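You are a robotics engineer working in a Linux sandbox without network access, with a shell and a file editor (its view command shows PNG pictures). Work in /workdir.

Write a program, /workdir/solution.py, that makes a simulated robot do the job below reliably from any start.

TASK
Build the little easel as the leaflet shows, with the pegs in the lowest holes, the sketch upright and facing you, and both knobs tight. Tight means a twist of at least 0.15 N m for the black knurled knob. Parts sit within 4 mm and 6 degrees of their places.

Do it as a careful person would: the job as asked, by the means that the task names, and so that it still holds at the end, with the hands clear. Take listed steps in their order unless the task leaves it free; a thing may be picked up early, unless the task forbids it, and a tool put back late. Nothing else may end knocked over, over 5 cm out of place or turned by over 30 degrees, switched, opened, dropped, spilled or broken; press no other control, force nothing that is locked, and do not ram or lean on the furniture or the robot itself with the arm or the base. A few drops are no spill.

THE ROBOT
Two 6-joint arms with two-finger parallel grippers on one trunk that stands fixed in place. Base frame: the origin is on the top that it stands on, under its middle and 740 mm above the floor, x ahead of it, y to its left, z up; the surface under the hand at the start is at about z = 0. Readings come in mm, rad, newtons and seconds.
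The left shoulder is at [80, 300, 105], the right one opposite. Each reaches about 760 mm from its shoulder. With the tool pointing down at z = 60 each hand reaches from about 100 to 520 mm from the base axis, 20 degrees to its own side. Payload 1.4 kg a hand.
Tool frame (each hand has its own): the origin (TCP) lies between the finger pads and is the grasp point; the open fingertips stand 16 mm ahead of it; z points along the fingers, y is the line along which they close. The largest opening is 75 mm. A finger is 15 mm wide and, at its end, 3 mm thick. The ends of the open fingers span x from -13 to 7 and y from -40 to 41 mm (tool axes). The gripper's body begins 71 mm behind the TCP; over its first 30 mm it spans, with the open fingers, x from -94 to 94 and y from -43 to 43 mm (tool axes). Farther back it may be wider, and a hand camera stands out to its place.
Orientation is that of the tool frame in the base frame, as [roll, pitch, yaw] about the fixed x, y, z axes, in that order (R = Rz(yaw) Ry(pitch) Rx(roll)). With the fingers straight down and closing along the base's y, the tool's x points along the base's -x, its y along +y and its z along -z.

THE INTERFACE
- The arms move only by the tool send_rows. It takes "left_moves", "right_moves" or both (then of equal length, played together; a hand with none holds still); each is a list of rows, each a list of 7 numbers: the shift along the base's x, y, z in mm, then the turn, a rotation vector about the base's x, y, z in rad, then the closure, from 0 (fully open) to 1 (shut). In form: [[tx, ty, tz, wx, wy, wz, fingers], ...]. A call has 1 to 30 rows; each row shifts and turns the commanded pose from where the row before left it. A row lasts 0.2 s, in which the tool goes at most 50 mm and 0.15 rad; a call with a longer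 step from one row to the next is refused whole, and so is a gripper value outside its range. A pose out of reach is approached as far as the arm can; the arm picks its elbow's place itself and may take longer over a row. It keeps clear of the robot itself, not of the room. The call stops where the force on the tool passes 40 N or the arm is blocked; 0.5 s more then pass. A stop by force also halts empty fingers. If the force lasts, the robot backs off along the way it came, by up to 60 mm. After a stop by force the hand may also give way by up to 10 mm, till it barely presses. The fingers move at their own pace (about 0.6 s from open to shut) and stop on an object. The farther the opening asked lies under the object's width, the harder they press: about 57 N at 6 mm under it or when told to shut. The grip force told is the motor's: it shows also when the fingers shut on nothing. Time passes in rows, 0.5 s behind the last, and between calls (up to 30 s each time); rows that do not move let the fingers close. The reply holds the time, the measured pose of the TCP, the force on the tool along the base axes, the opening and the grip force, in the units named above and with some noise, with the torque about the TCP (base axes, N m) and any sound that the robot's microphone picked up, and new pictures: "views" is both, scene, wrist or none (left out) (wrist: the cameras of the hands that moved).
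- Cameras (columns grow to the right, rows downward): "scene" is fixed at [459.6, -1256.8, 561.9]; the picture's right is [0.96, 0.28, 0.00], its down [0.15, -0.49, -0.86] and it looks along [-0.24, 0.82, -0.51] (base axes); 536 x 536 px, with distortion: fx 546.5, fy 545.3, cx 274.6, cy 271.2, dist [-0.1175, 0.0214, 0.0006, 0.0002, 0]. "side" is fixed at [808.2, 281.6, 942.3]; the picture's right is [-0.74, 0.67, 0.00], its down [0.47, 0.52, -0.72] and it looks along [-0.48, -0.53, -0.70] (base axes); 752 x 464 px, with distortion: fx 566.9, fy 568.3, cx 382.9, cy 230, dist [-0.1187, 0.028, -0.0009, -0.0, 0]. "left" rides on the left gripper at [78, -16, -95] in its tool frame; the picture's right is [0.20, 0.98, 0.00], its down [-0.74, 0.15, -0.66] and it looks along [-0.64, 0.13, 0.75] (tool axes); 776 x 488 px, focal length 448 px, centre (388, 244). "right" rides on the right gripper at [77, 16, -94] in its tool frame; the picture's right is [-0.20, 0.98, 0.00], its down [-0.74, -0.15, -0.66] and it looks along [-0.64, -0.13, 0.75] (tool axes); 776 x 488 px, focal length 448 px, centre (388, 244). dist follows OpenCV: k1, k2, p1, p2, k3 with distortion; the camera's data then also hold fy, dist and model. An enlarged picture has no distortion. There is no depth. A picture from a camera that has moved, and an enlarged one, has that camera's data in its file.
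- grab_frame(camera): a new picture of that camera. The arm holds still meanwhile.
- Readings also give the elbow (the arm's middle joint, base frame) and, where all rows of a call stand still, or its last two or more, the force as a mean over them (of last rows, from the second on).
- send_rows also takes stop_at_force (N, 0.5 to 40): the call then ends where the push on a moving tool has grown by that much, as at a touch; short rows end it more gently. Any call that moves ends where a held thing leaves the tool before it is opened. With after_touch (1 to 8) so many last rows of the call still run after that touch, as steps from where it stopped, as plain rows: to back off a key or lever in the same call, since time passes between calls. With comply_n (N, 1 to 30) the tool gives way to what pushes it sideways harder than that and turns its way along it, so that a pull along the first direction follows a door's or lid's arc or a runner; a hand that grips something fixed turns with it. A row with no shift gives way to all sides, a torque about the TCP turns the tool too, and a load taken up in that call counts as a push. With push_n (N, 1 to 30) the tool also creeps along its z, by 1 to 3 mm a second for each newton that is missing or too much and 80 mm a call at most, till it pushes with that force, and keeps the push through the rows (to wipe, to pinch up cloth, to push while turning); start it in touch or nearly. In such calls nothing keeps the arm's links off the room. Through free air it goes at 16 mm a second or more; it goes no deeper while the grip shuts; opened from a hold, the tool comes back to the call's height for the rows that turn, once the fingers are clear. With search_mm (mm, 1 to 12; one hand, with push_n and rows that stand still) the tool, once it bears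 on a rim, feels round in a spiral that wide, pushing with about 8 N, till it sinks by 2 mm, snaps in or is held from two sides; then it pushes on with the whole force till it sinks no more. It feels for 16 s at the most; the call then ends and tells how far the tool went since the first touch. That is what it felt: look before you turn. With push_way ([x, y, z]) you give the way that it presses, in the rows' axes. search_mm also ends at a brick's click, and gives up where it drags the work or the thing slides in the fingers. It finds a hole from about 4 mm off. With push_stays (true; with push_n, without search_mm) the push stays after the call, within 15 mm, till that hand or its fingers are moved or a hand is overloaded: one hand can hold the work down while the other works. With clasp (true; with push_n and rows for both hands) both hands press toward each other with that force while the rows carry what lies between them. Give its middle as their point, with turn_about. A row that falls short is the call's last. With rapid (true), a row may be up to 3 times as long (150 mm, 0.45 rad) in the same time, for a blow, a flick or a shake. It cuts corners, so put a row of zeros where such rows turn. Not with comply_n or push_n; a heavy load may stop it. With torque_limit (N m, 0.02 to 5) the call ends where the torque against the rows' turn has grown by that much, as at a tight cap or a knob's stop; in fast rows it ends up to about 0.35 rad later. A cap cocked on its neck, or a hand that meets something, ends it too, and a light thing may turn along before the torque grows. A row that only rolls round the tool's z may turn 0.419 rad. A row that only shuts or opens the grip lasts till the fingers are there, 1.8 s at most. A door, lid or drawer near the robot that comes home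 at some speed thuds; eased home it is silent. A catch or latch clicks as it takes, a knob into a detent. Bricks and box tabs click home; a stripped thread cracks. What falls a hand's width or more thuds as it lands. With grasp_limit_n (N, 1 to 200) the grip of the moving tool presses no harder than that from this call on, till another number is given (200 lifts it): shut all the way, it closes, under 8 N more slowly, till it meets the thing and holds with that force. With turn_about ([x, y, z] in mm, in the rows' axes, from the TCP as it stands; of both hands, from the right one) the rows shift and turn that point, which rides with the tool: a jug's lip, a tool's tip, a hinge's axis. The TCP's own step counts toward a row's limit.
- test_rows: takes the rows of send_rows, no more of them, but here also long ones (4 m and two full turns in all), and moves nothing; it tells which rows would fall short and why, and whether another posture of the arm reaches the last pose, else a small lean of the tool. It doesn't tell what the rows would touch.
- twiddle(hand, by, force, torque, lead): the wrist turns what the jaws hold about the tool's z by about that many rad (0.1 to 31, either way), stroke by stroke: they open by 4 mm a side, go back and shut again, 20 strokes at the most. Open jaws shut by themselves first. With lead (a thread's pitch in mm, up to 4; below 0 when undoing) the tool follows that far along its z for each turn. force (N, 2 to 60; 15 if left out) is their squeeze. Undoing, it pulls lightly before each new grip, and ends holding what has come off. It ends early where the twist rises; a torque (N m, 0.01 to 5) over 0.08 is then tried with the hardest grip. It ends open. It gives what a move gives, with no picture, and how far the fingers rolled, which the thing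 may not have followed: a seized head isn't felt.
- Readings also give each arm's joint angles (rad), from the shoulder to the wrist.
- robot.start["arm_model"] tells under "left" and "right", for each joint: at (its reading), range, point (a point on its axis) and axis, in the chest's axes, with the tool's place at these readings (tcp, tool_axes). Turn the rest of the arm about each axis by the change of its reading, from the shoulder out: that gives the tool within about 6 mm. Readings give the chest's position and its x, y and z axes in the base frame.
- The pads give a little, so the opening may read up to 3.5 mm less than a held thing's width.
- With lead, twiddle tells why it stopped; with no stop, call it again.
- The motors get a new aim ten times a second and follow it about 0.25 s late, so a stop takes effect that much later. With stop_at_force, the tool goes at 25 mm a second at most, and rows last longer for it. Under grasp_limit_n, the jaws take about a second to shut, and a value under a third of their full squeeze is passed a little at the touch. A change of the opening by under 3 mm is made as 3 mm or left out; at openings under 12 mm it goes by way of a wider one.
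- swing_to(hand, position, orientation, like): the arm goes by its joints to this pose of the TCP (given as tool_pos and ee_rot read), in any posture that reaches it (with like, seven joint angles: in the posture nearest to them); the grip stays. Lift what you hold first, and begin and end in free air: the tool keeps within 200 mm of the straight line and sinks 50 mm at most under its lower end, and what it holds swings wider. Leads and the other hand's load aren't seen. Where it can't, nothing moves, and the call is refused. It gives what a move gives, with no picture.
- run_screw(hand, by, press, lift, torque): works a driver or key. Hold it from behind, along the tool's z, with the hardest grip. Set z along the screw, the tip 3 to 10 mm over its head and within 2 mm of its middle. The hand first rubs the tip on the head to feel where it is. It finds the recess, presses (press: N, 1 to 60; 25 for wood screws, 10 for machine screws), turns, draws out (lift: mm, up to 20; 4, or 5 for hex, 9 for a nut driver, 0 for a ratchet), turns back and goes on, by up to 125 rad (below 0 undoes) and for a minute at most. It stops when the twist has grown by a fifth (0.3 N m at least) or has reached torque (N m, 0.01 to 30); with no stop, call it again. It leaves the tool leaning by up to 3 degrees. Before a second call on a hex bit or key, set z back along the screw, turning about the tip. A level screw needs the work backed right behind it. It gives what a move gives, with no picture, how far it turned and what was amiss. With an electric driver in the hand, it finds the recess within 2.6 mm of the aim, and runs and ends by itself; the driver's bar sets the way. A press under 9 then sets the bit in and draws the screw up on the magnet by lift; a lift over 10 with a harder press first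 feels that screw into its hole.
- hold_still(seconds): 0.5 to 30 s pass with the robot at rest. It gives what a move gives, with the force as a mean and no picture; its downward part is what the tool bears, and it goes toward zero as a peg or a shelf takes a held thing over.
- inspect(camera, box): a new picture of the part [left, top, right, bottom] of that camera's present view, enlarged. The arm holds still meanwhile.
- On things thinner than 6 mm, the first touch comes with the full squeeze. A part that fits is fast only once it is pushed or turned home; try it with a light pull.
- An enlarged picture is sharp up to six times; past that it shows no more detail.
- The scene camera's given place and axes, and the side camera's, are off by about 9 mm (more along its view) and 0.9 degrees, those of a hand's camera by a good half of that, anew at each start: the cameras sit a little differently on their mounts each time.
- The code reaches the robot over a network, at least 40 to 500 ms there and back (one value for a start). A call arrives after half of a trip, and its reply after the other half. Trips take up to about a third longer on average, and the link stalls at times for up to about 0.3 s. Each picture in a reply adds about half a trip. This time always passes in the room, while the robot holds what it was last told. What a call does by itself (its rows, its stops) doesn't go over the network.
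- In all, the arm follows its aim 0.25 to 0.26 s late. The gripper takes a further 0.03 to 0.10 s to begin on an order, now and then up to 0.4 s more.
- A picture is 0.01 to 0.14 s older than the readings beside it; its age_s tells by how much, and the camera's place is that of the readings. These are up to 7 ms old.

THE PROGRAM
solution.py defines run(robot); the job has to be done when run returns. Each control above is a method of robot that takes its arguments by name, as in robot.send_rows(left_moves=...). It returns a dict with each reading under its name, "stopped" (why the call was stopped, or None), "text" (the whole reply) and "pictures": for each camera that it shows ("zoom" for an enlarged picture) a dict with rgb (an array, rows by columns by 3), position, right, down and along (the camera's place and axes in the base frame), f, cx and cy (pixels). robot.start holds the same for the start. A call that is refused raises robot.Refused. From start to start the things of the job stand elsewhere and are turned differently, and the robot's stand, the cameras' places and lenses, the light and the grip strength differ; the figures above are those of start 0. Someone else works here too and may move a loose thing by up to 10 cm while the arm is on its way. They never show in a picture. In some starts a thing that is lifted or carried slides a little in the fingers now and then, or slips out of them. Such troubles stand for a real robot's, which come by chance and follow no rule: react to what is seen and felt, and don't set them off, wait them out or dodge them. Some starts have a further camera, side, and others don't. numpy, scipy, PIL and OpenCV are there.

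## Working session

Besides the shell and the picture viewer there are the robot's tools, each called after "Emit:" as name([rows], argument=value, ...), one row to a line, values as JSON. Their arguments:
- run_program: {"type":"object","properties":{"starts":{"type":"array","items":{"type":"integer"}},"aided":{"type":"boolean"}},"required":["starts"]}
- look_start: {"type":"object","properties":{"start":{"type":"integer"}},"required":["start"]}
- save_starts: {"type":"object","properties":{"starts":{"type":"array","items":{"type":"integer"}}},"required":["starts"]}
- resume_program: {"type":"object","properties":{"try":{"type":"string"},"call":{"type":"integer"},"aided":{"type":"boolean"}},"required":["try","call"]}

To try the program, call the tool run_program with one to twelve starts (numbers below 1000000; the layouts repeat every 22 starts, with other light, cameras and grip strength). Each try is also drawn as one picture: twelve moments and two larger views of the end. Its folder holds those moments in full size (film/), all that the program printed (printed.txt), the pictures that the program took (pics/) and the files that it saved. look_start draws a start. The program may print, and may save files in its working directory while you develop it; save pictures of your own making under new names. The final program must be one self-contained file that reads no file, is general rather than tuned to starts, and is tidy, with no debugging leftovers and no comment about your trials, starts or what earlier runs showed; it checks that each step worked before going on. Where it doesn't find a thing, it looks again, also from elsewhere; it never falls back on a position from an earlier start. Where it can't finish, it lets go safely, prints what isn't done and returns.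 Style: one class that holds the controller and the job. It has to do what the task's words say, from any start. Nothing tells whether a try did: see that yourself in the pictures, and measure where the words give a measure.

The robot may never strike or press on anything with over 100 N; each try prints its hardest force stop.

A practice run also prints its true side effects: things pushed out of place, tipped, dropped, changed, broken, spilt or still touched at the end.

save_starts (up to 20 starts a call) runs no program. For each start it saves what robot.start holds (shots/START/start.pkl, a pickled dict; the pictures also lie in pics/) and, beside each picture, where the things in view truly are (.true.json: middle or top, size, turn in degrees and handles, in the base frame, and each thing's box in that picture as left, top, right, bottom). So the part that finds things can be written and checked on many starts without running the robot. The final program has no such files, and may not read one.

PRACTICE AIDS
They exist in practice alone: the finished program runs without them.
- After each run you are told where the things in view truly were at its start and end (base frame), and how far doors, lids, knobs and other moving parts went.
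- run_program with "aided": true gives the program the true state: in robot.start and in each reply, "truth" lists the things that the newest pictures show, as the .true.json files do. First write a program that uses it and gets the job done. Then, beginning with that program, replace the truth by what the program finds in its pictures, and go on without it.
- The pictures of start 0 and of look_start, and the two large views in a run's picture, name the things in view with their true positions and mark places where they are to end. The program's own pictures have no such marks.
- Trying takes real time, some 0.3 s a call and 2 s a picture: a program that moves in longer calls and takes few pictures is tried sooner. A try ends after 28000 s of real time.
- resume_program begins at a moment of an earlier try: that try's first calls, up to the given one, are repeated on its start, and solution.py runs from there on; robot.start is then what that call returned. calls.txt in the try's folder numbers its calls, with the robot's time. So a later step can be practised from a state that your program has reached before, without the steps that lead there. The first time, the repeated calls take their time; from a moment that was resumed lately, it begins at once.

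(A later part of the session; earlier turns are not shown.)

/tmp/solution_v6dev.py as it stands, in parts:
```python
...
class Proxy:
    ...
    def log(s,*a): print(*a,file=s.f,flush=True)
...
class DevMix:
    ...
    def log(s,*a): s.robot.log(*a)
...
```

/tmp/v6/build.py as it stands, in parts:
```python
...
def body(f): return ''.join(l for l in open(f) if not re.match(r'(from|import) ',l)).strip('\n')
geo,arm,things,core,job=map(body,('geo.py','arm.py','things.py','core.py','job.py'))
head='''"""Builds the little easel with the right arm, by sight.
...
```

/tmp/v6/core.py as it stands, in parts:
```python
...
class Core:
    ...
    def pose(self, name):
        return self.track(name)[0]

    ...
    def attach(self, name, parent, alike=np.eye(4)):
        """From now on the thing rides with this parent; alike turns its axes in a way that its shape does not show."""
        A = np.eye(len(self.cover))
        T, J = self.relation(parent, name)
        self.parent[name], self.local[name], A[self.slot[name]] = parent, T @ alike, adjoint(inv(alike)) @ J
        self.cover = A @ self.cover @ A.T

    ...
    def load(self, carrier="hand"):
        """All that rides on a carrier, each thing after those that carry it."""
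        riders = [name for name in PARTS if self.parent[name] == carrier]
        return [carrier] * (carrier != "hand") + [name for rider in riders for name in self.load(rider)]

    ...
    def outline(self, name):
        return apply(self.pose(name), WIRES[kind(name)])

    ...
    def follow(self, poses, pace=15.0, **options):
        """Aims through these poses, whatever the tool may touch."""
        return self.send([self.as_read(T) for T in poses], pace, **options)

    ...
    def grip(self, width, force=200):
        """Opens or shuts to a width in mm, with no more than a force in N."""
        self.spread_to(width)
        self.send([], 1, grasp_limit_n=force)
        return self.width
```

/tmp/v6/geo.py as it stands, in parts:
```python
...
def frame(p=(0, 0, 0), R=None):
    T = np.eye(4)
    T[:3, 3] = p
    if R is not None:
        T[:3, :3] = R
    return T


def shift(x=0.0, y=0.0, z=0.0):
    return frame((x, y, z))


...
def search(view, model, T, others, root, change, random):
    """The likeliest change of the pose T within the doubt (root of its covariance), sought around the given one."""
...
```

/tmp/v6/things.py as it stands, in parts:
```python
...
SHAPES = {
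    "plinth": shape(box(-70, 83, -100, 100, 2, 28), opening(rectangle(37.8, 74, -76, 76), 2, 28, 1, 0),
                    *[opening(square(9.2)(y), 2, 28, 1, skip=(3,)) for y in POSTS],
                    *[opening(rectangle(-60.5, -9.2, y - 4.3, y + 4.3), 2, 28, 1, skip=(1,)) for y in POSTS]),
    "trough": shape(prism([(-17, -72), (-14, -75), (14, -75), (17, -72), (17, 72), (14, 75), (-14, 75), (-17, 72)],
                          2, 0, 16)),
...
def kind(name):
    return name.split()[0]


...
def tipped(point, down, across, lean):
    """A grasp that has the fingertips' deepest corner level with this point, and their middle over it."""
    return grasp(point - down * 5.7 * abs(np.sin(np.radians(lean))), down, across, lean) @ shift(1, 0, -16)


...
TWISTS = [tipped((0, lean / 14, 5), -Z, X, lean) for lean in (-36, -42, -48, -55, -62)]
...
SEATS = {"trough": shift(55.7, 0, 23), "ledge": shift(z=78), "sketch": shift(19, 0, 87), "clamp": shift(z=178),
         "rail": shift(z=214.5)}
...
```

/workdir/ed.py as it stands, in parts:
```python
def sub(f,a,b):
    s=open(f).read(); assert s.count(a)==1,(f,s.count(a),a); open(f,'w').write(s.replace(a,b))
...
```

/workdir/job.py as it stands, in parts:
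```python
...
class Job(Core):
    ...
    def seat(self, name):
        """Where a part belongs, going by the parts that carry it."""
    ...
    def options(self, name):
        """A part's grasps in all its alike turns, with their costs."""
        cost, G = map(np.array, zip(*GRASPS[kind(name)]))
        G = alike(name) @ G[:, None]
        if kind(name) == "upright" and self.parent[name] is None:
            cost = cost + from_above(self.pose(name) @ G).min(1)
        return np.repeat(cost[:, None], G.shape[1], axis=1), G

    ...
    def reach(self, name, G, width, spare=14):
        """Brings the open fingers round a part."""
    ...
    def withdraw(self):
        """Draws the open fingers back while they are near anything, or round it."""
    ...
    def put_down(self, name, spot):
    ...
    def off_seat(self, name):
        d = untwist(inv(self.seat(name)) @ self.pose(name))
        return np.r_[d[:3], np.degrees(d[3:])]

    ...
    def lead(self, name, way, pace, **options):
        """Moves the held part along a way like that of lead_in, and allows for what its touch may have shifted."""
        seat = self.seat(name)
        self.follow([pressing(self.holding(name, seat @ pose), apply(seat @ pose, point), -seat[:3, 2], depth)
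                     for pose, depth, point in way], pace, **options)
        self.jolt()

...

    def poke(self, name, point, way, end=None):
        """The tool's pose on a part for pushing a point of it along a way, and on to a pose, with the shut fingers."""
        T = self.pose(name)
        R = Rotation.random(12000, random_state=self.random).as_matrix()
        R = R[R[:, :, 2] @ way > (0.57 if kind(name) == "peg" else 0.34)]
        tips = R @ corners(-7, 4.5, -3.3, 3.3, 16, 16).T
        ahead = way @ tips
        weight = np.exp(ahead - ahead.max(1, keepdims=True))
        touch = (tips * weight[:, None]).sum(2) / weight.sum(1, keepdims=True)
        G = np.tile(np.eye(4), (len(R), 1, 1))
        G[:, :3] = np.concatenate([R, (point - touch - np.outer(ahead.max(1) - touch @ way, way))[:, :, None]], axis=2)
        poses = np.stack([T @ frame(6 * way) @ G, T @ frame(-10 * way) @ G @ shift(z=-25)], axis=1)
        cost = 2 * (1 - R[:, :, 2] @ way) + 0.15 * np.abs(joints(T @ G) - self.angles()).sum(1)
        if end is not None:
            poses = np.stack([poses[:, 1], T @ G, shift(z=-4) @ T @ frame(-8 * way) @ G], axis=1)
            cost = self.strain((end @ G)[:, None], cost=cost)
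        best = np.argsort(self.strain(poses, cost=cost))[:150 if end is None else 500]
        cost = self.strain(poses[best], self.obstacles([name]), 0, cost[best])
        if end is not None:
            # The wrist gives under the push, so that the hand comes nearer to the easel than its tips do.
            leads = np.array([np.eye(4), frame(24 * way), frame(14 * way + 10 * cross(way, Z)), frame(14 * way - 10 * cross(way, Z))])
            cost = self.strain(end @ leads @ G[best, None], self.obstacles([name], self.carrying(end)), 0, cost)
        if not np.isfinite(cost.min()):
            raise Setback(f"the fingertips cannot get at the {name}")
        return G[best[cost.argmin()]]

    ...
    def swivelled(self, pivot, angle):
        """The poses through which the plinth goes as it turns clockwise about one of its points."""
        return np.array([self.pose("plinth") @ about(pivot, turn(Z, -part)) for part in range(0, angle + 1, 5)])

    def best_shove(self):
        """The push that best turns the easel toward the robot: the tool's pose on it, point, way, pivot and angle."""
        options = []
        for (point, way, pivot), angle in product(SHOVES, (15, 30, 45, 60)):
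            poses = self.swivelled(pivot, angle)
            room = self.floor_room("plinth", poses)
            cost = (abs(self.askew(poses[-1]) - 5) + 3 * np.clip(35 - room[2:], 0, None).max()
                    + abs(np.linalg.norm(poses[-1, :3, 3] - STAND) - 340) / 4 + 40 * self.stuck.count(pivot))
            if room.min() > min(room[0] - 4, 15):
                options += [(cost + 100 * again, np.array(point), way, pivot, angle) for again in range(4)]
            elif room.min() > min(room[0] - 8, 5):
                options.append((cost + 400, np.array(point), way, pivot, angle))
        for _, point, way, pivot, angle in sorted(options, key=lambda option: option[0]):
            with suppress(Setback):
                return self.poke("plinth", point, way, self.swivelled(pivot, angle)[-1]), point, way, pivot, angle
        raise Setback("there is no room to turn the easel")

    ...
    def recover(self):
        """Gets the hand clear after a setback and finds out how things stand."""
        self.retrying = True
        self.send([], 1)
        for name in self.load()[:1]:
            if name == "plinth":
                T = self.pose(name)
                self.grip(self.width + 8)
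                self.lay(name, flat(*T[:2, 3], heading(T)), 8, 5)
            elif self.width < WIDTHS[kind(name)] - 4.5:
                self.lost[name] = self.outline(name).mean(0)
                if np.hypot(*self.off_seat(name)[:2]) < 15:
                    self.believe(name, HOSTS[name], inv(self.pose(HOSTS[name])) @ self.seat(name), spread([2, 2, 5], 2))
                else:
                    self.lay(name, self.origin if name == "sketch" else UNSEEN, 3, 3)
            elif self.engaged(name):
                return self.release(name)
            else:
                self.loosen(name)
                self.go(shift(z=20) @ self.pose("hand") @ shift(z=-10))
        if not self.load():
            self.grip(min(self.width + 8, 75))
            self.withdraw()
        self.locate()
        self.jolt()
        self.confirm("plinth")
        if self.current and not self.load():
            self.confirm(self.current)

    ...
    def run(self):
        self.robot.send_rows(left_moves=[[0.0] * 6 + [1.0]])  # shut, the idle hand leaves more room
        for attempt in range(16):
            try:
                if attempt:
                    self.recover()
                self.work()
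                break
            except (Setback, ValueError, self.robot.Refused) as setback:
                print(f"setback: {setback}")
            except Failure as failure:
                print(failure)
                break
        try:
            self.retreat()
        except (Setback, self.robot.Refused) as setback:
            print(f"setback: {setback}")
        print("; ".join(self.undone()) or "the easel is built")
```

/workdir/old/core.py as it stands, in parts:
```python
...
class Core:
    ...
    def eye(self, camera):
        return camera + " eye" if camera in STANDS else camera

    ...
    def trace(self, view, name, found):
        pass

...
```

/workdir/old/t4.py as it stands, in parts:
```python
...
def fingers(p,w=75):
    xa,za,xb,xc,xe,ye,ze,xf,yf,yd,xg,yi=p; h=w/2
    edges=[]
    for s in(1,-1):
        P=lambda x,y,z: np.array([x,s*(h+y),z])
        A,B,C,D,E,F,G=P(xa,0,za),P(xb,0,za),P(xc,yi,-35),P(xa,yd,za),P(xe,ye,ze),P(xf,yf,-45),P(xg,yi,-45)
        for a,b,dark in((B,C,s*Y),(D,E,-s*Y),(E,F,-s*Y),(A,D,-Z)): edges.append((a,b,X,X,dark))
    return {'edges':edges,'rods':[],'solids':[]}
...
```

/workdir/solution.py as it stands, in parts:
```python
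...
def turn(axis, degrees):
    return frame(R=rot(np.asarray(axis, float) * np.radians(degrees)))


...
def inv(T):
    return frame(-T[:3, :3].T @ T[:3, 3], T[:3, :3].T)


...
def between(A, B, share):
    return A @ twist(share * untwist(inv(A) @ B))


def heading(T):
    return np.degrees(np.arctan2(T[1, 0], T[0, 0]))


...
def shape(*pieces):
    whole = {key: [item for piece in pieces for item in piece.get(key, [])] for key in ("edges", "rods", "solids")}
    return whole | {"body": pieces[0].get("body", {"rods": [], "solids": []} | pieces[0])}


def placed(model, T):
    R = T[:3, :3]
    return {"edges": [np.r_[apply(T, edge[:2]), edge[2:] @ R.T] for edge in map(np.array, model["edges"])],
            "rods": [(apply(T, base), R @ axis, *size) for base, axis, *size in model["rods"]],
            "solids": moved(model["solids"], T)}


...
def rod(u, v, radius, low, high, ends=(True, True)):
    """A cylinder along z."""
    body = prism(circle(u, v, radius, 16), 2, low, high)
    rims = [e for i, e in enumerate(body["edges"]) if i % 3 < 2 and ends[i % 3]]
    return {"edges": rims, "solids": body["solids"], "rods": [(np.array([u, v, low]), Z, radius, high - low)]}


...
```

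```bash
cd /workdir && sed -n 420,745p solution.py
```

```text
def spin(axis, angles):
    """Turns about x, y or z (0, 1, 2) by an array of angles in rad."""
    T = np.tile(np.eye(4), np.shape(angles) + (1, 1))
    i, j = (axis + 1) % 3, (axis + 2) % 3
    T[..., i, i] = T[..., j, j] = np.cos(angles)
    T[..., j, i] = np.sin(angles)
    T[..., i, j] = -np.sin(angles)
    return T


def chain(q):
    """The frames of the six links and of the tool, for one or many sets of joint angles."""
    T, frames = frame(STAND), []
    for i, (link, axis) in enumerate(zip(LINKS, AXES)):
        T = T @ frame(link) @ spin(axis, q[..., i])
        frames.append(T)
    return np.stack(frames + [T @ frame(REACH)], axis=-3)


def joints(T):
    """The joint angles for one or many poses of the tool; a pose out of reach gives a straight elbow."""
    wrist = T[..., :3, 3] - T[..., :3, :3] @ REACH - STAND
    pan = np.arctan2(wrist[..., 1], wrist[..., 0])
    R = spin(2, -pan) @ T
    pitch = np.arctan2(R[..., 0, 2], R[..., 2, 2]) % (2 * np.pi)
    out = np.hypot(wrist[..., 0], wrist[..., 1]) - LINKS[1, 0] - LINKS[4, 2] * np.sin(pitch)
    up = wrist[..., 2] - LINKS[1, 2] - LINKS[4, 2] * np.cos(pitch)
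    upper, fore = np.linalg.norm(LINKS[2:4], axis=1)
    bend = np.arccos(np.clip((out ** 2 + up ** 2 - upper ** 2 - fore ** 2) / (2 * upper * fore), -1, 1))
    shoulder = np.arctan2(out, up) - np.arctan2(fore * np.sin(bend), upper + fore * np.cos(bend))
    elbow = bend - np.arctan2(LINKS[3, 0], LINKS[3, 2])
    return np.stack([pan, shoulder, elbow, pitch - shoulder - elbow, -np.arcsin(np.clip(R[..., 1, 2], -1, 1)),
                     np.arctan2(R[..., 1, 0], R[..., 1, 1])], axis=-1)


def burden(q):
    """The torque in N m that the arm's own weight puts on each joint, roughly."""
    F = chain(q)
    at = F[:, :3, 3]
    masses = [((at[1] + at[2]) / 2, 1.2, 2), ((at[2] + at[3]) / 2, 0.9, 3), ((at[3] + at[4]) / 2, 0.45, 4),
              (apply(F[5], [0, 0, 36]), 0.35, 5), (apply(F[6], [-38, 0, -85]), 0.7, 6)]
    axes = F[np.arange(6), :3, AXES]
    return sum(np.where(np.arange(6) < count, (cross(place - at[:6], -Z) * axes).sum(1), 0) * kg * 0.00981
               for place, kg, count in masses)


def pressing(T, point, way, depth):
    """The aim that makes the soft arm, with its tool at T, push a point of the room straight along a way."""
    q = joints(T)
    F = chain(q)[:6]
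    lever = cross(F[np.arange(6), :3, AXES], point - F[:, :3, 3]) @ way
    return chain(q + depth * GIVE * lever / (GIVE @ lever ** 2))[6]


def hand_balls(width):
    """Balls round a hand, as x, y, z and radius, that the robot keeps apart from the rest of itself."""
    fingers = [[x, side * (y + width / 2), z, radius] for side in (1, -1)
               for x, y, z, radius in ((-10, 8, -59, 62), (-77, 6, -59, 62), (-2, 2, 2, 49))]
    return np.r_[[[83, 18, -115, 55], [-40, 0, -156, 70]], fingers]


def self_room(F, width, carried, idle):
    """For sets of frames, how far the hand and its load are from too near the arm itself or the idle hand."""
    balls, others = np.r_[hand_balls(width), np.insert(carried[::5], 3, 32, axis=1)], hand_balls(0)[1:]
    at = balls[:, :3] @ F[:, 6, :3, :3].transpose(0, 2, 1) + F[:, 6, None, :3, 3]
    along = (at - F[:, 1, None, :3, 3]) @ F[:, 1, :3, :3]
    stand = np.linalg.norm((np.abs(at - STAND) - [8, 77, 46]).clip(0), axis=2)
    upper = np.linalg.norm(along - along.clip(0, [0, 0, 264]), axis=2) - 15
    other = (np.linalg.norm(at[:, :8, None] - apply(idle, others[:, :3]), axis=3) - others[:, 3] - balls[:8, 3:]).min((1, 2))
    return np.minimum((np.minimum(stand, upper) - balls[:, 3]).min(1), other)


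def arm_pieces():
    """Convex pieces of the arm: the link that carries each, the way it goes as the fingers open, planes, points."""
    tip = np.r_[corners(-7, 4.5, 0, 3.3, 16, 16), corners(-31, 5, 0, 8, -11, -11)]
    root = np.r_[corners(-31, 5, 0, 8, -11, -11), corners(-62, 5, 1, 22, -45, -45), corners(-93, 5, 3, 22, -55, -71)]
    camera = apply(MOUNT, corners(-12, 12, -12, 12, -27, -1))
    stalk = np.r_[corners(-12, -12, -7, 7, -116, -101), apply(MOUNT, corners(-7, 7, -7, 7, -21, -7))]
    pieces = [(6, 0, camera, 10), (6, 0, stalk, 11), (6, 0, corners(-94, 10, -43, 43, -101, -71), 14),
              (6, 0, corners(-77, -11, -33, 33, -200, -101), 22), (3, 0, corners(-88, 34, -39, 39, -36, 108), 25),
              (2, 0, corners(-85, -5, -32, 32, 0, 235), 30), (1, 0, corners(-38, 38, -42, 42, 0, 305), 38)]
    pieces += [(6, side, part * [1, side, 1], pitch) for part, pitch in ((tip, 6), (root, 11)) for side in (1, -1)]
    return [(link, side, hull(part), skin(np.unique(part, axis=0), pitch)) for link, side, part, pitch in pieces]


def finger_outline(width):
    """The outline of the two fingers as the hand's camera sees it, in the tool's frame."""
    edges = []
    for side in (1, -1):
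        points = [[4.5, 0, 16], [-6.8, 0, 16], [-52.7, 2.6, -35], [4.5, 3.3, 16], [4.7, 8, -11.3], [5, 21.9, -45]]
        tip, heel, slope, outer, kink, root = (points + Y * width / 2) * [1, side, 1]
        edges += [(heel, slope, X, X, side * Y), (outer, kink, X, X, -side * Y), (kink, root, X, X, -side * Y),
                  (tip, outer, X, X, -Z)]
    return shape({"edges": edges})


ARM = arm_pieces()
# Joint angles at which the hand's camera overlooks the table, stretch by stretch.
SURVEY = np.radians([[20, -19, 73, 80, -20, 105], [-10, -10, 83, 80, -50, 105], [-35, -19, 73, 80, -20, 105],
                     [-50, -10, 83, 80, -40, 105], [-77, -19, 73, 80, -28, 100], [-57, -12, 67, 75, -19, 88]])
ROBOT = [corners(-50, 50, -50, 50, 0, 900), corners(0, 500, 250, 350, 0, 450)]


# ---------------------------------------------------------------- the kit
# Each part has its origin under its middle or between its holes, x to the easel's front and z up;
# a brace has it under its tall side, and a peg at its tip, with z toward its head.

POSTS = (-60, 60)


def bar(x0, x1, half, height, hole):
    holes = [opening(hole(y), 2, z, facing) for y in POSTS for z, facing in ((height, 1), (0, -1))]
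    return shape(box(x0, x1, -half, half, 0, height), *holes)


def front(body):
    return body | {"edges": [edge for edge in body["edges"] if max(edge[2][0], edge[3][0]) > 0.5]}


def square(half):
    return lambda y: rectangle(-half, half, y - half, y + half)


SHAPES = {
    "plinth": shape(box(-70, 83, -100, 100, 2, 28), opening(rectangle(37.8, 74, -76, 76), 2, 28, 1, 0),
                    *[opening(square(9.2)(y), 2, 28, 1, skip=(3,)) for y in POSTS],
                    *[opening(rectangle(-60.5, -9.2, y - 4.3, y + 4.3), 2, 28, 1, skip=(1,)) for y in POSTS]),
    "trough": shape(prism([(-17, -72), (-14, -75), (14, -75), (17, -72), (17, 72), (14, 75), (-14, 75), (-17, 72)],
                          2, 0, 16)),
    "upright": shape(box(-9, 9, -9, 9, 0, 210), rod(0, 0, 3, 210, 231.5, (False, False)), rod(0, 0, 2.2, 231.5, 234, (False, True)),
                     *[opening(circle(0, z, 4.15, 8), 0, 9 * f, f) for z in (65.5, 110.5, 155.5) for f in (1, -1)]),
    "brace": shape(prism([(0, 0), (0, 46), (-14, 46), (-50, 14), (-50, 0)], 1, -4, 4)),
    "peg": shape(rod(0, 0, 2.55, 0, 1.7, (True, False)), rod(0, 0, 4, 1.7, 30.9, (False, False)),
                 rod(0, 0, 9, 30.9, 53.5, (True, False)), rod(0, 0, 7.45, 53.5, 55, (False, True))),
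    "ledge": shape(bar(-16, 35, 95, 24, square(9.6)), opening(rectangle(15.5, 22.5, -66, 66), 2, 24, 1)),
    "sketch": shape(box(-3, 3, -65, 65, 0, 100)),
    "clamp": bar(-16, 32, 85, 20, square(10)),
    "rail": bar(-13, 13, 85, 14, lambda y: circle(0, y, 4.2, 8)),
    "knob": shape(rod(0, 0, 14.8, 4.1, 16), rod(0, 0, 6.8, 0, 4.1, (True, False)), opening(circle(0, 0, 3.1, 8), 2, 16, 1)),
    "holder": shape(box(-15, 95, -85, 85, 0, 20)),
    "leaflet": shape(front(prism([(96.5, 0), (-55, 265), (-96.5, 0)], 1, -210, 210))),
}
WIRES = {name: wire(model) for name, model in SHAPES.items()}
STOWED = {"sketch": shift(0, 0, 6), "brace 1": shift(85, -65, 8), "brace 2": shift(85, -20, 8),
          "peg 1": shift(65, 22, 3), "peg 2": shift(65, 66, 3)}
LYING = shift(117, 0, 9) @ turn(Y, -90)
# For a peg or brace that has fallen: its middle, its convex pieces, how it may lie, and how it may stand in the holder.
FALLEN = {"peg": (36 * Z, [np.array([(*xy, z) for xy in circle(0, 0, radius, 12) for z in (31, end)]) for radius, end in ((9, 55), (4, 0))],
                  [shift(z=9) @ turn(Y, 90)], [shift(z=z) @ turn(Y, lean) for z, lean in ((3, 0), (20, 0), (13, 20), (16, 35))]),
          "brace": (np.array([-20, 0, 19]), [WIRES["brace"]],
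                    [shift(z=4 * abs(way)) @ turn(X, 90 * way) for way in (0, 1, -1)], [shift(z=8)])}
PARTS = ["holder", "plinth", "leaflet", "ledge", "clamp", "upright 1", "upright 2", "rail", "trough", "knob 1", "knob 2",
         *STOWED]
# Warmth and lightness, each from and to, counted from the table's.
TINTS = dict.fromkeys(SHAPES, (0.55, 3, -0.35, 3)) | {
    "clamp": (0.5, 3, -3, 0.25), "trough": (0.1, 0.55, -0.35, 3), "knob": (0.1, 0.6, -3, -0.05),
    "holder": (0.22, 0.75, -0.3, 3), "leaflet": (0.2, 3, -0.2, 3), "table": (-3, 0.17, -3, 3)}
TABLE = (-425, 320)  # from the wall to the front edge, along the holder's x
WALL = corners(TABLE[0] - 200, TABLE[0], -1500, 900, 0, 900)
UNSEEN = shift(z=-1e5)
WHOLE = {"plinth": 0.4, "holder": 0.6, "upright": 0.97}  # how much of a thing tells it from others
SEEN = 0.55  # the share of a thing's edges that a picture has to show


def kind(name):
    return name.split()[0]


def room_doubt(name, T, mm, degrees):
    """The covariance of a part's pose T, from deviations along the room's axes and about the part's middle."""
    A = adjoint(inv(T) @ frame(apply(T, WIRES[kind(name)]).mean(0))) * spread(mm, degrees)
    return A @ A.T


def grasp(point, down, across, lean):
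    """The tool's pose on a part. A lean above 0 lifts the camera, one below 0 lowers it."""
    z = rot(np.radians(lean) * across) @ down
    return frame(point, np.c_[cross(across, z), across, z])


def tipped(point, down, across, lean):
    """A grasp that has the fingertips' deepest corner level with this point, and their middle over it."""
    return grasp(point - down * 5.7 * abs(np.sin(np.radians(lean))), down, across, lean) @ shift(1, 0, -16)


def alike(name):
    """The turns that do not change a part's shape."""
    count = {"trough": 2, "upright": 2, "rail": 2, "peg": 24, "knob": 24}.get(kind(name), 1)
    return np.array([turn(Z, 360 * i / count) for i in range(count)])


def far_grasps(name, T):
    """Grasps for a long part that lies far off at this pose, near an end or with the hand rolled to one side.

    Each is a cost, the tool's pose on the part, and how the part rolls as the pads close on it."""
    points = wire(SHAPES[kind(name)]["body"])
    middle, along, down = (points.min(0) + points.max(0)) / 2, np.eye(3)[np.ptp(points, axis=0).argmax()], np.round(-T[2, :3])
    return [(abs(at) / 25 + abs(lean) / 40 + abs(roll) / 6, tipped(middle + at * along, down, way * cross(down, along), lean),
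             about(middle, frame(R=rot(np.radians(roll) * along))))
            for at in (-50, -25, 0, 25, 50) for way in WAYS for lean in (0, -15, -25, -35, -45) for roll in (-22, -11, 0, 11, 22)]


def held_width(name, G):
    return 50 if kind(name) == "brace" and abs(G[0, 1]) > 0.9 else WIDTHS[kind(name)]


def from_above(tool):
    """For poses of the tool, no cost where it can take a thing off the table, and else inf."""
    return np.where((tool[..., 2, 2] < -0.3) & (np.abs(tool[..., 2, 1]) < 0.4), 0, np.inf)


def cheapest(G, cost):
    """The cheapest grasps and their costs, for both ways round that the hand can be."""
    G, cost = G.reshape(-1, 4, 4), cost.ravel()
    order = np.argsort(cost)[:np.isfinite(cost).sum()]
    same = G[order, :3, 1] @ G[order[0], :3, 1] > 0
    chosen = np.r_[order[same][:18], order[~same][:14]]
    return G[chosen], cost[chosen]


WAYS = (1, -1)
WIDTHS = {"plinth": 35.7, "trough": 34, "upright": 18, "brace": 8, "peg": 18, "ledge": 51, "sketch": 6, "clamp": 48,
          "rail": 26, "knob": 30}
# Grasps as (cost, the tool's pose on the part).
GRASPS = {
    "trough": [(abs(y) / 30 + abs(lean) / 30, tipped((0, y, 9), -Z, X, lean)) for y in (0, -20, 20) for lean in (0, -10, 10, -20)],
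    "upright": [((z - 50) / 40 + abs(lean + 30) / 25, tipped(z * Z + 5.5 * down, down, cross(down, Z), lean))
                for z in (50, 65, 80, 100) for down in (X, Y) for lean in (-36, -30, -24, -16, -8, 0)],
    "brace": [(abs(x + 17) / 10 + abs(z - 16) / 10, tipped((x, 0, z), -Z, way * Y, lean))
              for x in (-13, -17, -21) for z in (16, 20) for way in WAYS for lean in range(-56, 30, 4)],
    "peg": [(abs(lean) / 60, tipped((0, lean / 14, 36), -Z, X, lean))
            for lean in (-62, -54, -45, -40, -35, -25, -15, 0, 15, 25, 35, 40, 45, 54, 62)],
    "sketch": [(abs(y) / 60 + abs(lean) / 90, tipped((0, y, 74), -Z, way * X, lean))
               for y in range(-45, 46, 15) for way in WAYS for lean in range(-50, 31, 10)],
    "knob": [(abs(lean + 39) / 10, tipped((0, lean / 14, 5), -Z, X, lean)) for lean in (-39, -33, -27)],
}
for name, x, z in (("ledge", 9.5, 5), ("clamp", 8, 4), ("rail", 0, 3)):
    GRASPS[name] = [(abs(y) / 25 + abs(lean) / 40, tipped((x, y, z), -Z, way * X, lean))
                    for y in (0, -10, 10, -20, 20) for way in WAYS for lean in range(-45, 15, 5)]
GRASPS["ledge"] += [(y / 20 - 3, tipped((9.5, way * y, z), -Z, way * X, lean))
                    for y in (76, 80, 84) for z in (3, 6) for way in WAYS for lean in (-44, -47, -50)]
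# Grasps by which a fallen part is turned on the table, and by which a fallen brace is stood up again.
TURNING = {name: np.array([tipped(np.array(point) + deep * side * down, side * down, way * across, lean)
                           for side in WAYS for way in WAYS for lean in (0, -15, -30, 15)])
           for name, point, deep, down, across in (("peg", (0, 0, 42), 6, X, Y), ("brace", (-25, 0, 7), 1.5, Y, X))}
RIGHTING = np.array([tipped((-25, -3 * way, 6.5), -Z, way * X, lean) for way in WAYS for lean in (37, 38.5, 40)])
TWISTS = [tipped((0, lean / 14, 5), -Z, X, lean) for lean in (-36, -42, -48, -55, -62)]
# Grasps by which the growing easel is slid over the table: the width held, the spare opening, the grasps.
HANDLES = {
    "plinth": (35.7, 4.5, [(abs(lean + 10) / 20, tipped((-28, side * 82.2, 21), -Z, way * Y, lean))
                           for side in WAYS for way in WAYS for lean in (0, -10, -20)]),
    "upright": (18, 14, [(z / 40 + abs(lean - 25) / 25, tipped(z * Z + 8 * down, down, cross(Z, down), lean))
                         for z, lean in ((75, 20), (75, 28), (75, 34), (90, 28), (90, 38), (100, 45), (112, 48))
                         for down in (Y, X, -X)]),
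}
# Pushes that swivel the finished easel clockwise: the point, the way, and the point about which it then turns.
SHOVES = [((83, -76, 14), -X, (6, 110, 0)), ((59, 100, 14), -Y, (-145, 0, 0)),
          ((-70, 76, 14), X, (6, -110, 0)), ((-46, -100, 14), Y, (157, 0, 0))]
ASKEW = 18  # how far in degrees the easel may look past the robot
SEATS = {"trough": shift(55.7, 0, 23), "ledge": shift(z=78), "sketch": shift(19, 0, 87), "clamp": shift(z=178),
         "rail": shift(z=214.5)}
for number, y in enumerate(POSTS, 1):
    SEATS |= {f"upright {number}": shift(0, y, 4), f"brace {number}": shift(-9.5, y, 16),
              f"peg {number}": shift(-21, y, 69.5) @ turn(Y, 90), f"knob {number}": shift(0, y, 235)}
HOSTS = dict.fromkeys(SEATS, "plinth") | {"peg 1": "upright 1", "peg 2": "upright 2", "sketch": "ledge",
                                          "knob 1": "rail", "knob 2": "rail"}
BARS = {"ledge": (12, 0.4), "clamp": (10, 0.7), "rail": (7, 0.8)}  # their holes' middle height and play
# How far, in mm and degrees, a touch may shift a part in its seat.
LOOSENESS = {"upright": (0.7, 2), "ledge": ([3, 3, 4], 2), "clamp": ([7, 7, 4], 2), "rail": ([8, 8, 1], [1, 2, 2]),
             "sketch": ([0.7, 2, 3], [1, 4, 1]), "knob": ([1, 1, 0.5], 1)}
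THREAD = 6.5  # how far a knob goes down from where it first rests on its stud, by 1 mm a turn
ORDER = ["trough", "upright 1", "upright 2", "brace 1", "brace 2", "peg 1", "peg 2", "ledge", "sketch", "clamp", "rail",
         "knob 2", "knob 1"]
KNOBS = ORDER[-2:]
PINNED_BY = {"upright 1": ["peg 1"], "upright 2": ["peg 2"], "ledge": ["sketch"], "sketch": ["clamp"], "clamp": ["rail"], "rail": KNOBS}
# The parts that are fitted with the easel's front at one angle to the arm.
STAGES = [(ORDER[:1], 0), (ORDER[1:5], -66), (ORDER[5:], -108)]

# A part goes in with one corner ahead, slides till that corner bears, and then is set straight.
# entry: its height over the seat at the first touch; clear: how much higher it has to come in;
# corner: the leading one; tilt: about x and y; dip: how far the corner then sinks; slide: from where to where;
# stroke: how far it is pushed between two looks; rise: how much later a second hole meets its post;
# sides: the signs of x that may lead.
Lead = namedtuple("Lead", "entry clear corner tilt dip slide stroke rise sides", defaults=(0, WAYS))
LEADS = {"trough": Lead(5, 0, (17, 75), (2.2, 8), 1.5, ((-2.5, -3), (2.5, 3)), 10),
         "upright": Lead(24, 0, (9, 9), (4, 4), 1.3, (-1.8, 2), 20, 0, (1,)),
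         "brace": Lead(12, 0, (0, 4), (8, 1.5), 1.2, (-2.2, 1.5), 12, 0, (1,)),
         "peg": Lead(30, 0, (2, 2), (3, 3), 0.8, (-1, 1.2), 13),
         "ledge": Lead(136, 24, (9, 69), (4, 4), 1.3, (1.8, -6), 45, 8.4),
         "sketch": Lead(15, 0, (3, 65), (3, 8), 1.2, ((-0.5, -4), (3.5, 3)), 16, 0, (1,)),
         "clamp": Lead(36, 24, (9, 69), (4, 4), 1.3, (1.5, -6), 20, 8.4),
         "rail": Lead(24, 0, (2, 62), (2.5, 5), 0.5, (1, -5), 20, 5.2),
         "knob": Lead(3, 0, (2, 2), (4.5, 4.5), 0.6, (1.2, -2.5), 6)}


def depth_of(lead):
    """How far a part is led in before it is pushed home."""
    return min(lead.entry, lead.rise + min(8, lead.stroke / 2))


def lead_in(name, sides):
    """How a part finds its way in: poses seen from its seat, each with how far it is pressed on, and at which point."""
    lead = LEADS[kind(name)]
    (start, end), steps = np.array(lead.slide, float), []
    corner = np.r_[np.multiply(sides, lead.corner), 0]
    for level, point in ((0, corner), (lead.rise, corner * [1, -1, 1]))[:1 + (lead.rise > 0)]:
        touch = -level - lead.dip
        steps += [(start, 4 - level, 1, 0, point), (start, touch, 1, 0, point), (start, touch, 1, 2, point),
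                  (end, touch, 1, 2.5, point), (end, touch - 1.5, 1, 2, point)]
    deep = depth_of(lead)
    steps += [(end / 2, 1 - deep, 0, 1.5, point), (0, -deep, 0, 1.5 * (deep == lead.entry), point)]
    tilt = np.radians([-sides[1] * lead.tilt[0], sides[0] * lead.tilt[1], 0])
    return [(shift(*np.multiply(sides, aside), lead.entry + height) @ about(corner, frame(R=rot(share * tilt))), depth, point)
            for aside, height, share, depth, point in steps]


# ---------------------------------------------------------------- the controller and the job

class Setback(Exception):
    """A step did not go as it should."""


class Failure(Exception):
    """The job cannot be finished."""
```

```bash
cd /workdir && export OMP_NUM_THREADS=1 && python3 - <<'E'
from ed import sub
sub('job.py','''    def poke(self, name, point, way, end=None):
        """The tool's pose on a part for pushing a point of it along a way, and on to a pose, with the shut fingers."""
''','''    def poke(self, name, point, way, end=None, sag=0):
        """The tool's pose on a part for pushing a point of it along a way with the shut fingers.

        Where the part is to go on to an end pose, the hand needs room there too, and room to sag by so many mm."""
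''')
sub('job.py','shift(z=-4) @ T @ frame(-8 * way) @ G]','shift(z=-sag) @ T @ frame(-2 * sag * way) @ G]')
sub('job.py','''                options += [(cost + 100 * again, np.array(point), way, pivot, angle) for again in range(4)]
            elif room.min() > min(room[0] - 8, 5):
                options.append((cost + 400, np.array(point), way, pivot, angle))
        for _, point, way, pivot, angle in sorted(options, key=lambda option: option[0]):
            with suppress(Setback):
                return self.poke("plinth", point, way, self.swivelled(pivot, angle)[-1]), point, way, pivot, angle
''','''                options += [(cost + 100 * again, np.array(point), way, pivot, angle, sag) for again, sag in enumerate((4, 3, 1, 0))]
            elif room.min() > min(room[0] - 8, 5):
                options.append((cost + 400, np.array(point), way, pivot, angle, 0))
        for _, point, way, pivot, angle, sag in sorted(options, key=lambda option: option[0]):
            with suppress(Setback):
                return self.poke("plinth", point, way, self.swivelled(pivot, angle)[-1], sag), point, way, pivot, angle
''')
sub('job.py','''        for name in self.load()[:1]:
            self.put_down(name, self.origin)
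        self.withdraw()
''','''        if self.parent["plinth"] == "hand":
            self.grip(self.width + 8)
            self.attach("plinth", None)
        for name in self.load()[:1]:
            self.put_down(name, self.origin)
        self.withdraw()
''')
sub('job.py','''        except (Setback, self.robot.Refused) as setback:
            print(f"setback: {setback}")
        print("; "''','''        except (Setback, ValueError, self.robot.Refused) as setback:
            print(f"setback: {setback}")
        print("; "''')
sub('things.py','''HOSTS = dict.fromkeys(SEATS, "plinth")''','''# The part that each one rests on, and the later parts that hold it there.
HOSTS = dict.fromkeys(SEATS, "plinth")''') if False else None
E
python3 build.py; awk 'length>130 {print FILENAME": "FNR": "length": "$0}' geo.py arm.py things.py core.py job.py | grep -v "self.log" | cut -c1-220
python3 - <<'E'
import ast,re
src=open('/workdir/solution.py').read(); t=ast.parse(src)
for f in ast.walk(t):
    if isinstance(f,ast.FunctionDef):
        st={n.id for n in ast.walk(f) if isinstance(n,ast.Name) and isinstance(n.ctx,ast.Store)}|{a.arg for a in f.args.args}
        ld={n.id for n in ast.walk(f) if isinstance(n,ast.Name) and isinstance(n.ctx,ast.Load)}
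        u=st-ld-{'_','self'}
        if u: print('unused',f.name,u)
        if len(re.findall(r'\b'+f.name+r'\b',src))<2: print('uncalled',f.name)
for n in t.body:
    if isinstance(n,ast.Assign):
        for x in ast.walk(n.targets[0]):
            if isinstance(x,ast.Name) and len(re.findall(r'\b'+x.id+r'\b',src))<2: print('const',x.id)
for a in set(re.findall(r'self\.(\w+)',src)):
    if len(re.findall(r'\.'+a+r'\b',src))<2 and f'def {a}' not in src: print('attr',a)
print([w for w in ('open(','log(','trace(','truth','pickle','debug','TODO') if re.search(r'(?<![\w.])'+re.escape(w),src)])
E
grep -n "#" solution.py | grep -v "\-\-\-\-" | cut -c1-170
```

```text
2238 lines
things.py: 30: 132:     "upright": shape(box(-9, 9, -9, 9, 0, 210), rod(0, 0, 3, 210, 231.5, (False, False)), rod(0, 0, 2.2, 231.5, 234, (False, True)),
things.py: 48: 140: FALLEN = {"peg": (36 * Z, [np.array([(*xy, z) for xy in circle(0, 0, radius, 12) for z in (31, end)]) for radius, end in ((9, 55), (4, 0))],
things.py: 126: 131:     "trough": [(abs(y) / 30 + abs(lean) / 30, tipped((0, y, 9), -Z, X, lean)) for y in (0, -20, 20) for lean in (0, -10, 10, -20)],
things.py: 175: 136: PINNED_BY = {"upright 1": ["peg 1"], "upright 2": ["peg 2"], "ledge": ["sketch"], "sketch": ["clamp"], "clamp": ["rail"], "rail": KNOBS}
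core.py: 155: 131:         return shape(SHAPES[kind(names[0])], *[placed(SHAPES[kind(name)], self.relation(names[0], name)[0]) for name in names[1:]])
core.py: 166: 131:         bodies += [([planes], F[link] @ shift(y=side * self.width / 2)) for link, side, planes, _ in ARM[2 * (camera == "right"):]]
core.py: 286: 133:         score, headings = footprints(inside, around, places, (points - middle)[:, :2], heading(holder) + np.arange(-90, 90, 6), cell)
core.py: 512: 144:             places = length[np.sort(self.random.choice(len(path), 2, False))] if attempt % 3 else np.sort(self.random.uniform(0, length[-1], 2))
core.py: 515: 139:                 path = [q for q, at in zip(path, length) if at < places[0]] + [a, b] + [q for q, at in zip(path, length) if at > places[1]]
job.py: 267: 132:             self.follow([between(self.pose("hand"), goal, share) for share in np.linspace(0, 1, int(max(mm, degrees) / 5) + 2)[1:]])
job.py: 454: 133:             self.settle(self.holding(name, self.seat(name) @ shift(z=lead.clear + 8) @ ways[0][0][0]), 2, 2, self.local[name][:3, 3])
job.py: 536: 134:             leads = np.array([np.eye(4), frame(24 * way), frame(14 * way + 10 * cross(way, Z)), frame(14 * way - 10 * cross(way, Z))])
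job.py: 603: 132:                 (span, start), G = max(((self.sweep(name, G), G) for G in TWISTS), key=lambda item: item[0][0] - 15 * item[1][2, 2])
job.py: 605: 131:                 self.reach(name, inv(self.pose(name)) @ self.seat(name) @ shift(z=self.off_seat(name)[2]) @ turn(Z, start) @ G, 30)
job.py: 734: 132:                 options += [(cost + 100 * again, np.array(point), way, pivot, angle, sag) for again, sag in enumerate((4, 3, 1, 0))]
job.py: 760: 137:         T = min((start @ about(pivot, turn(Z, -angle)) for angle in range(14)), key=lambda T: np.linalg.norm(apply(T @ G, 16 * Z) - tip))
job.py: 829: 141:             self.behold(np.r_[self.outline("plinth"), self.outline("rail")], self.pose("plinth")[:3, :3] @ [1, side, 1], self.load("plinth"))
uncalled __init__
[]
107:# A shape is a dict of "edges" (rows: end, end, the two faces' normals, the darker side or zeros),
108:# "rods" (base, axis, radius, length), "solids" (convex, rows: normal and distance) and its plain "body".
519:# Joint angles at which the hand's camera overlooks the table, stretch by stretch.
526:# Each part has its origin under its middle or between its holes, x to the easel's front and z up;
527:# a brace has it under its tall side, and a peg at its tip, with z toward its head.
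568:# For a peg or brace that has fallen: its middle, its convex pieces, how it may lie, and how it may stand in the holder.
575:# Warmth and lightness, each from and to, counted from the table's.
579:TABLE = (-425, 320)  # from the wall to the front edge, along the holder's x
582:WHOLE = {"plinth": 0.4, "holder": 0.6, "upright": 0.97}  # how much of a thing tells it from others
583:SEEN = 0.55  # the share of a thing's edges that a picture has to show
645:# Grasps as (cost, the tool's pose on the part).
663:# Grasps by which a fallen part is turned on the table, and by which a fallen brace is stood up again.
669:# Grasps by which the growing easel is slid over the table: the width held, the spare opening, the grasps.
677:# Pushes that swivel the finished easel clockwise: the point, the way, and the point about which it then turns.
680:ASKEW = 18  # how far in degrees the easel may look past the robot
688:BARS = {"ledge": (12, 0.4), "clamp": (10, 0.7), "rail": (7, 0.8)}  # their holes' middle height and play
689:# How far, in mm and degrees, a touch may shift a part in its seat.
692:THREAD = 6.5  # how far a knob goes down from where it first rests on its stud, by 1 mm a turn
697:# The parts that are fitted with the easel's front at one angle to the arm.
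700:# A part goes in with one corner ahead, slides till that corner bears, and then is set straight.
701:# entry: its height over the seat at the first touch; clear: how much higher it has to come in;
702:# corner: the leading one; tilt: about x and y; dip: how far the corner then sinks; slide: from where to where;
703:# stroke: how far it is pushed between two looks; rise: how much later a second hole meets its post;
704:# sides: the signs of x that may lead.
785:    # One Kalman filter holds the arm's errors, the cameras' places and every part's pose on its parent.
946:            flaws += np.diag(spread([0, 8, 5], [4, 0, 0]) ** 2)  # seen edge on, it tells little of its place in its plane
1281:    # self.aim is what the tool's pose would read if nothing held the arm back.
1880:            # The wrist gives under the push, so that the hand comes nearer to the easel than its tips do.
1908:    # The wrist cannot point straight down this high, so it swings round the knob's axis instead of rolling.
2135:            names, front = [name], 30  # one that has rolled over is held by its other faces
2218:        self.robot.send_rows(left_moves=[[0.0] * 6 + [1.0]])  # shut, the idle hand leaves more room
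grep: warning: stray \ before -
grep: warning: stray \ before -
grep: warning: stray \ before -
```

```bash
cd /workdir && sed -n 280,385p core.py
```

```text
        inside = likeness(high, TINTS[kind(name)], 2 * self.lenience) * high[..., 3]
        around = np.maximum(*(likeness(level, TINTS["table"]) * level[..., 3] for level in (high, low)))
        near = cv2.blur(inside, (3, 3) if np.ptp(points, axis=0)[:2].min() < 40 else (11, 11))
        places = np.argwhere((near > 0.1) & (ahead > TABLE[0]) & (ahead < TABLE[1]))
        if not len(places):
            return
        score, headings = footprints(inside, around, places, (points - middle)[:, :2], heading(holder) + np.arange(-90, 90, 6), cell)
        places, whole, flip = table[tuple(places.T)], apply(rest, WIRES[kind(name)]), about(middle, turn(Z, 180))
        for _ in range(3):
            at = score.argmax()
            T = flat(*places[at, :2], headings[at]) @ frame(-middle)
            uv = pixels(view, apply(eye @ T, np.r_[whole, apply(flip, whole)]))
            shown = (~hidden[tuple(uv[in_picture(view, uv)].astype(int).T[::-1])]).sum() / len(uv)
            self.log("   glance", name, places[at, :2], headings[at], score[at].round(2), round(shown, 2))
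            if shown > 0.35 and score[at] > 0.62 * shown:
                yield T @ rest, inv(rest) @ flip @ rest, shown
            score[np.linalg.norm(places - places[at], axis=1) < 35] = 0

    def turn_best(self, view, name, flip):
        """Tries a thing both ways round, and on its other side where it may have rolled; gives each way's share."""
        rolls = (0, 90) if kind(name) == "upright" and self.calibrated else (0,)
        turns, shares = [way @ turn(Z, roll) for way in (np.eye(4), flip) for roll in rolls], []
        for T in turns:
            self.attach(name, None, T)
            shares.append(self.match(view, self.load(name))["share"])
            self.attach(name, None, inv(T))
        self.attach(name, None, turns[np.argmax(shares)])
        self.log("   turns", np.round(shares, 2))
        return np.reshape(shares, (2, -1)).max(1)

    def find(self, view, name):
        """Seeks a thing anywhere on the table in a view: by its colour, by its plain body, and then its way round.

        A sighting that leaves doubt is noted as the place where to look next."""
        before = self.cover.copy(), dict(self.local), dict(self.parent)
        whole = min(WHOLE.get(kind(name), 0.85), 0.7 if self.calibrated else 1) - self.lenience
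        for T, flip, shown in list(self.glance(view, name)):
            self.lay(name, T, 80, 30)
            hint = np.linalg.inv(room_doubt(name, T, [5, 5, 30], [20, 20, 3]))
            found = self.match(view, self.load(name), SHAPES[kind(name)]["body"], hint)
            self.log("   body", name, round(found["share"], 2), found["pieces"], round(shown, 2))
            if found["share"] > 0.6:
                self.accept(view, name, found)
                shares = self.turn_best(view, name, flip)
                if (max(shares) > (0.84 if found["share"] > 0.97 else 0.9) - self.lenience and shown > whole
                        and (np.ptp(shares) > 0.08 or kind(name) in ("trough", "rail", "knob"))):
                    return self.study(view, [name]).get(name, 0) > SEEN
                if max(shares) > 0.72 and self.lost[name] is None:
                    self.lost[name] = self.outline(name).mean(0)
            self.cover, self.local, self.parent = before[0].copy(), dict(before[1]), dict(before[2])
        return False

    def overlap(self, view, name, T, floor, patch, shown):
        """How well the outline of a peg or brace at this pose, as far as it is over a floor, covers a patch of a view."""
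        eye, mask = inv(self.pose(view["camera"])), np.zeros(patch.shape, np.uint8)
        for points in FALLEN[kind(name)][1]:
            seen = apply(eye, apply(T, points).clip([-np.inf, -np.inf, floor]))
            cv2.fillConvexPoly(mask, cv2.convexHull(np.int32(pixels(view, seen) + 0.5)), 1)
        common, whole, plain = (np.count_nonzero(mask & part) for part in (patch, True, shown))
        return common / (np.count_nonzero(patch) + (whole + plain) / 2 - common)

    def patches(self, view, name):
        """The poses of a fallen peg or brace that may explain a warm patch in a view, each after its overlap, with its floor."""
        middle, _, lying, stuck = FALLEN[kind(name)]
        camera, warmth, shown = self.pose(view["camera"]), tints(view["rgb"])[..., 0], ~self.hidden(view, name, "holder")
        holder = warmth[shown & self.hidden(view, name)]
        warm = np.uint8(shown & (warmth > max(0.55, np.median(holder) + 0.2 if len(holder) > 500 else 0)))
        count, labels, _, centres = cv2.connectedComponentsWithStats(cv2.morphologyEx(warm, cv2.MORPH_OPEN, np.ones((4, 4))))
        for label in range(1, count):
            ray, patch = camera[:3, :3] @ np.r_[(centres[label] - view["centre"]) / view["f"], 1], labels == label
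            cut = patch[[0, -1]].any() or patch[:, [0, -1]].any()
            if cut or ray[2] > -0.2 or not 150 < patch.sum() * (camera[2, 3] / ray[2] / view["f"]) ** 2 < 3000:
                continue
            for rest, floor in [(T, 0) for T in lying] + [(T, 20) for T in [*(shift(z=20) @ lying), *stuck]]:
                at = camera[:3, 3] + ray * (apply(rest, middle)[2] - camera[2, 3]) / ray[2]
                beyond = (np.abs(apply(inv(self.pose("holder")), at)[:2] - [40, 0]) - [55, 85]).max()
                if (beyond < 12 if floor else beyond > 0) and np.linalg.norm(at - STAND) < 650:
                    poses = [flat(*at[:2], yaw) @ shift(*-apply(rest, middle)[:2]) @ rest for yaw in range(0, 360, 12)]
                    overlaps = [self.overlap(view, name, T, floor, patch, shown) for T in poses]
                    yield max(overlaps), poses[np.argmax(overlaps)], floor

    def find_fallen(self, view, name):
        """Seeks a fallen peg or brace in a view, on the table or on the holder; the fixed cameras help to tell how it lies."""
        guesses = sorted((guess for guess in self.patches(view, name) if guess[0] > 0.45), key=lambda guess: -guess[0])[:6]
        if not guesses:
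            return False
        before, fits = (self.cover.copy(), dict(self.local), dict(self.parent)), []
        area = corners(-60, 60, -60, 60, -20, 50) + guesses[0][1][:3, 3]
        views = [view] + [self.picture(camera, area) for camera in self.fixed]
        for overlap, T, floor in guesses:
            doubt = room_doubt(name, T, [4, 4, 4 if floor else 0.3], [6, 6, 6] if floor else [0.1, 0.1, 6])
            self.believe(name, None, T, doubt)
            shares = [found["share"] if found["pieces"] > 7 else 0.6 for found in (self.match(one, [name]) for one in views)]
            fits.append((overlap + (shares[0] + np.mean(shares[1:] or shares)) / 2, T, doubt))
            self.log("   patch", name, T[:3, 3], T[:3, 2], round(overlap, 2), np.round(shares, 2))
        merit, T, doubt = max(fits, key=lambda fit: fit[0])
        self.believe(name, None, T, doubt)
        if merit > 1.4 - self.lenience and self.study(view, [name]).get(name, 0) > 0.75:
            self.cover[self.slot[name], self.slot[name]] += 4 * doubt
            return True
        if merit > 1.25:
            self.lost[name] = T[:3, 3]
        self.cover, self.local, self.parent = before
        return False

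    def boards(self, view):
```

```bash
cd /workdir && export OMP_NUM_THREADS=1 && python3 build.py && cp solution.py /tmp/before_wrap.py && python3 - <<'E'
def wrap(f, pairs):
    s=open(f).read()
    for a,b in pairs:
        assert s.count(a)==1,(f,a,s.count(a)); s=s.replace(a,b)
    open(f,'w').write(s)
def br(a,b,n): return (a+' '+b, a+'\n'+' '*n+b)
wrap('things.py',[
 br('rod(0, 0, 3, 210, 231.5, (False, False)),','rod(0, 0, 2.2, 231.5, 234',21),
 br('for z in (31, end)])','for radius, end in ((9, 55), (4, 0))]',27),
 br('tipped((0, y, 9), -Z, X, lean))','for y in (0, -20, 20)',15),
 br('"ledge": ["sketch"], "sketch": ["clamp"],','"clamp": ["rail"]',13)])
wrap('core.py',[
 br('return shape(SHAPES[kind(names[0])],','*[placed(',21),
 br('bodies += [([planes], F[link] @ shift(y=side * self.width / 2))','for link, side, planes, _ in',19),
 br('places, (points - middle)[:, :2],','heading(holder) + np.arange(-90, 90, 6)',37),
 ('''places = length[np.sort(self.random.choice(len(path), 2, False))] if attempt % 3 else np.sort(self.random.uniform(0, length[-1], 2))''',
  '''places = (length[np.sort(self.random.choice(len(path), 2, False))] if attempt % 3
                      else np.sort(self.random.uniform(0, length[-1], 2)))'''),
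 ('''path = [q for q, at in zip(path, length) if at < places[0]] + [a, b] + [q for q, at in zip(path, length) if at > places[1]]''',
  '''path = ([q for q, at in zip(path, length) if at < places[0]] + [a, b]
                        + [q for q, at in zip(path, length) if at > places[1]])''')])
wrap('job.py',[
 br('self.follow([between(self.pose("hand"), goal, share)','for share in np.linspace(0, 1, int(max(mm',25),
 br('shift(z=lead.clear + 8) @ ways[0][0][0]), 2, 2,','self.local[name][:3, 3])',24),
 br('leads = np.array([np.eye(4), frame(24 * way),','frame(14 * way + 10',30),
 br('for G in TWISTS),','key=lambda item: item[0][0] - 15',39),
 ('''                self.reach(name, inv(self.pose(name)) @ self.seat(name) @ shift(z=self.off_seat(name)[2]) @ turn(Z, start) @ G, 30)
''','''                upright = inv(self.pose(name)) @ self.seat(name) @ shift(z=self.off_seat(name)[2])
                self.reach(name, upright @ turn(Z, start) @ G, 30)
'''.replace('upright','plumb')),
 br('np.array(point), way, pivot, angle, sag)','for again, sag in',28),
 br('for angle in range(14)),','key=lambda T:',16),
 br('self.outline("rail")],','self.pose("plinth")[:3, :3] @ [1, side, 1]',24)])
wrap('things.py',[('''HOSTS = dict.fromkeys''','''# The part that each one rests on.
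HOSTS = dict.fromkeys'''),('''PINNED_BY = {''','''# The later parts that hold each one in its seat.
PINNED_BY = {''')])
E
python3 build.py && python3 - <<'E'
import ast,difflib
a,b=(ast.unparse(ast.parse(open(f).read())).splitlines() for f in ('/tmp/before_wrap.py','/workdir/solution.py'))
print('\n'.join(l for l in difflib.unified_diff(a,b,n=0,lineterm='')))
E
(python3 t_built.py 9 > /tmp/c.txt 2>&1 & python3 fk2.py 13 > /tmp/d.txt 2>&1; wait); tail -4 /tmp/c.txt /tmp/d.txt
```

```text
2238 lines
2257 lines
--- 
+++ 
@@ -1712 +1712,2 @@
-                self.reach(name, inv(self.pose(name)) @ self.seat(name) @ shift(z=self.off_seat(name)[2]) @ turn(Z, start) @ G, 30)
+                plumb = inv(self.pose(name)) @ self.seat(name) @ shift(z=self.off_seat(name)[2])
+                self.reach(name, plumb @ turn(Z, start) @ G, 30)
tail: option used in invalid context -- 4
```

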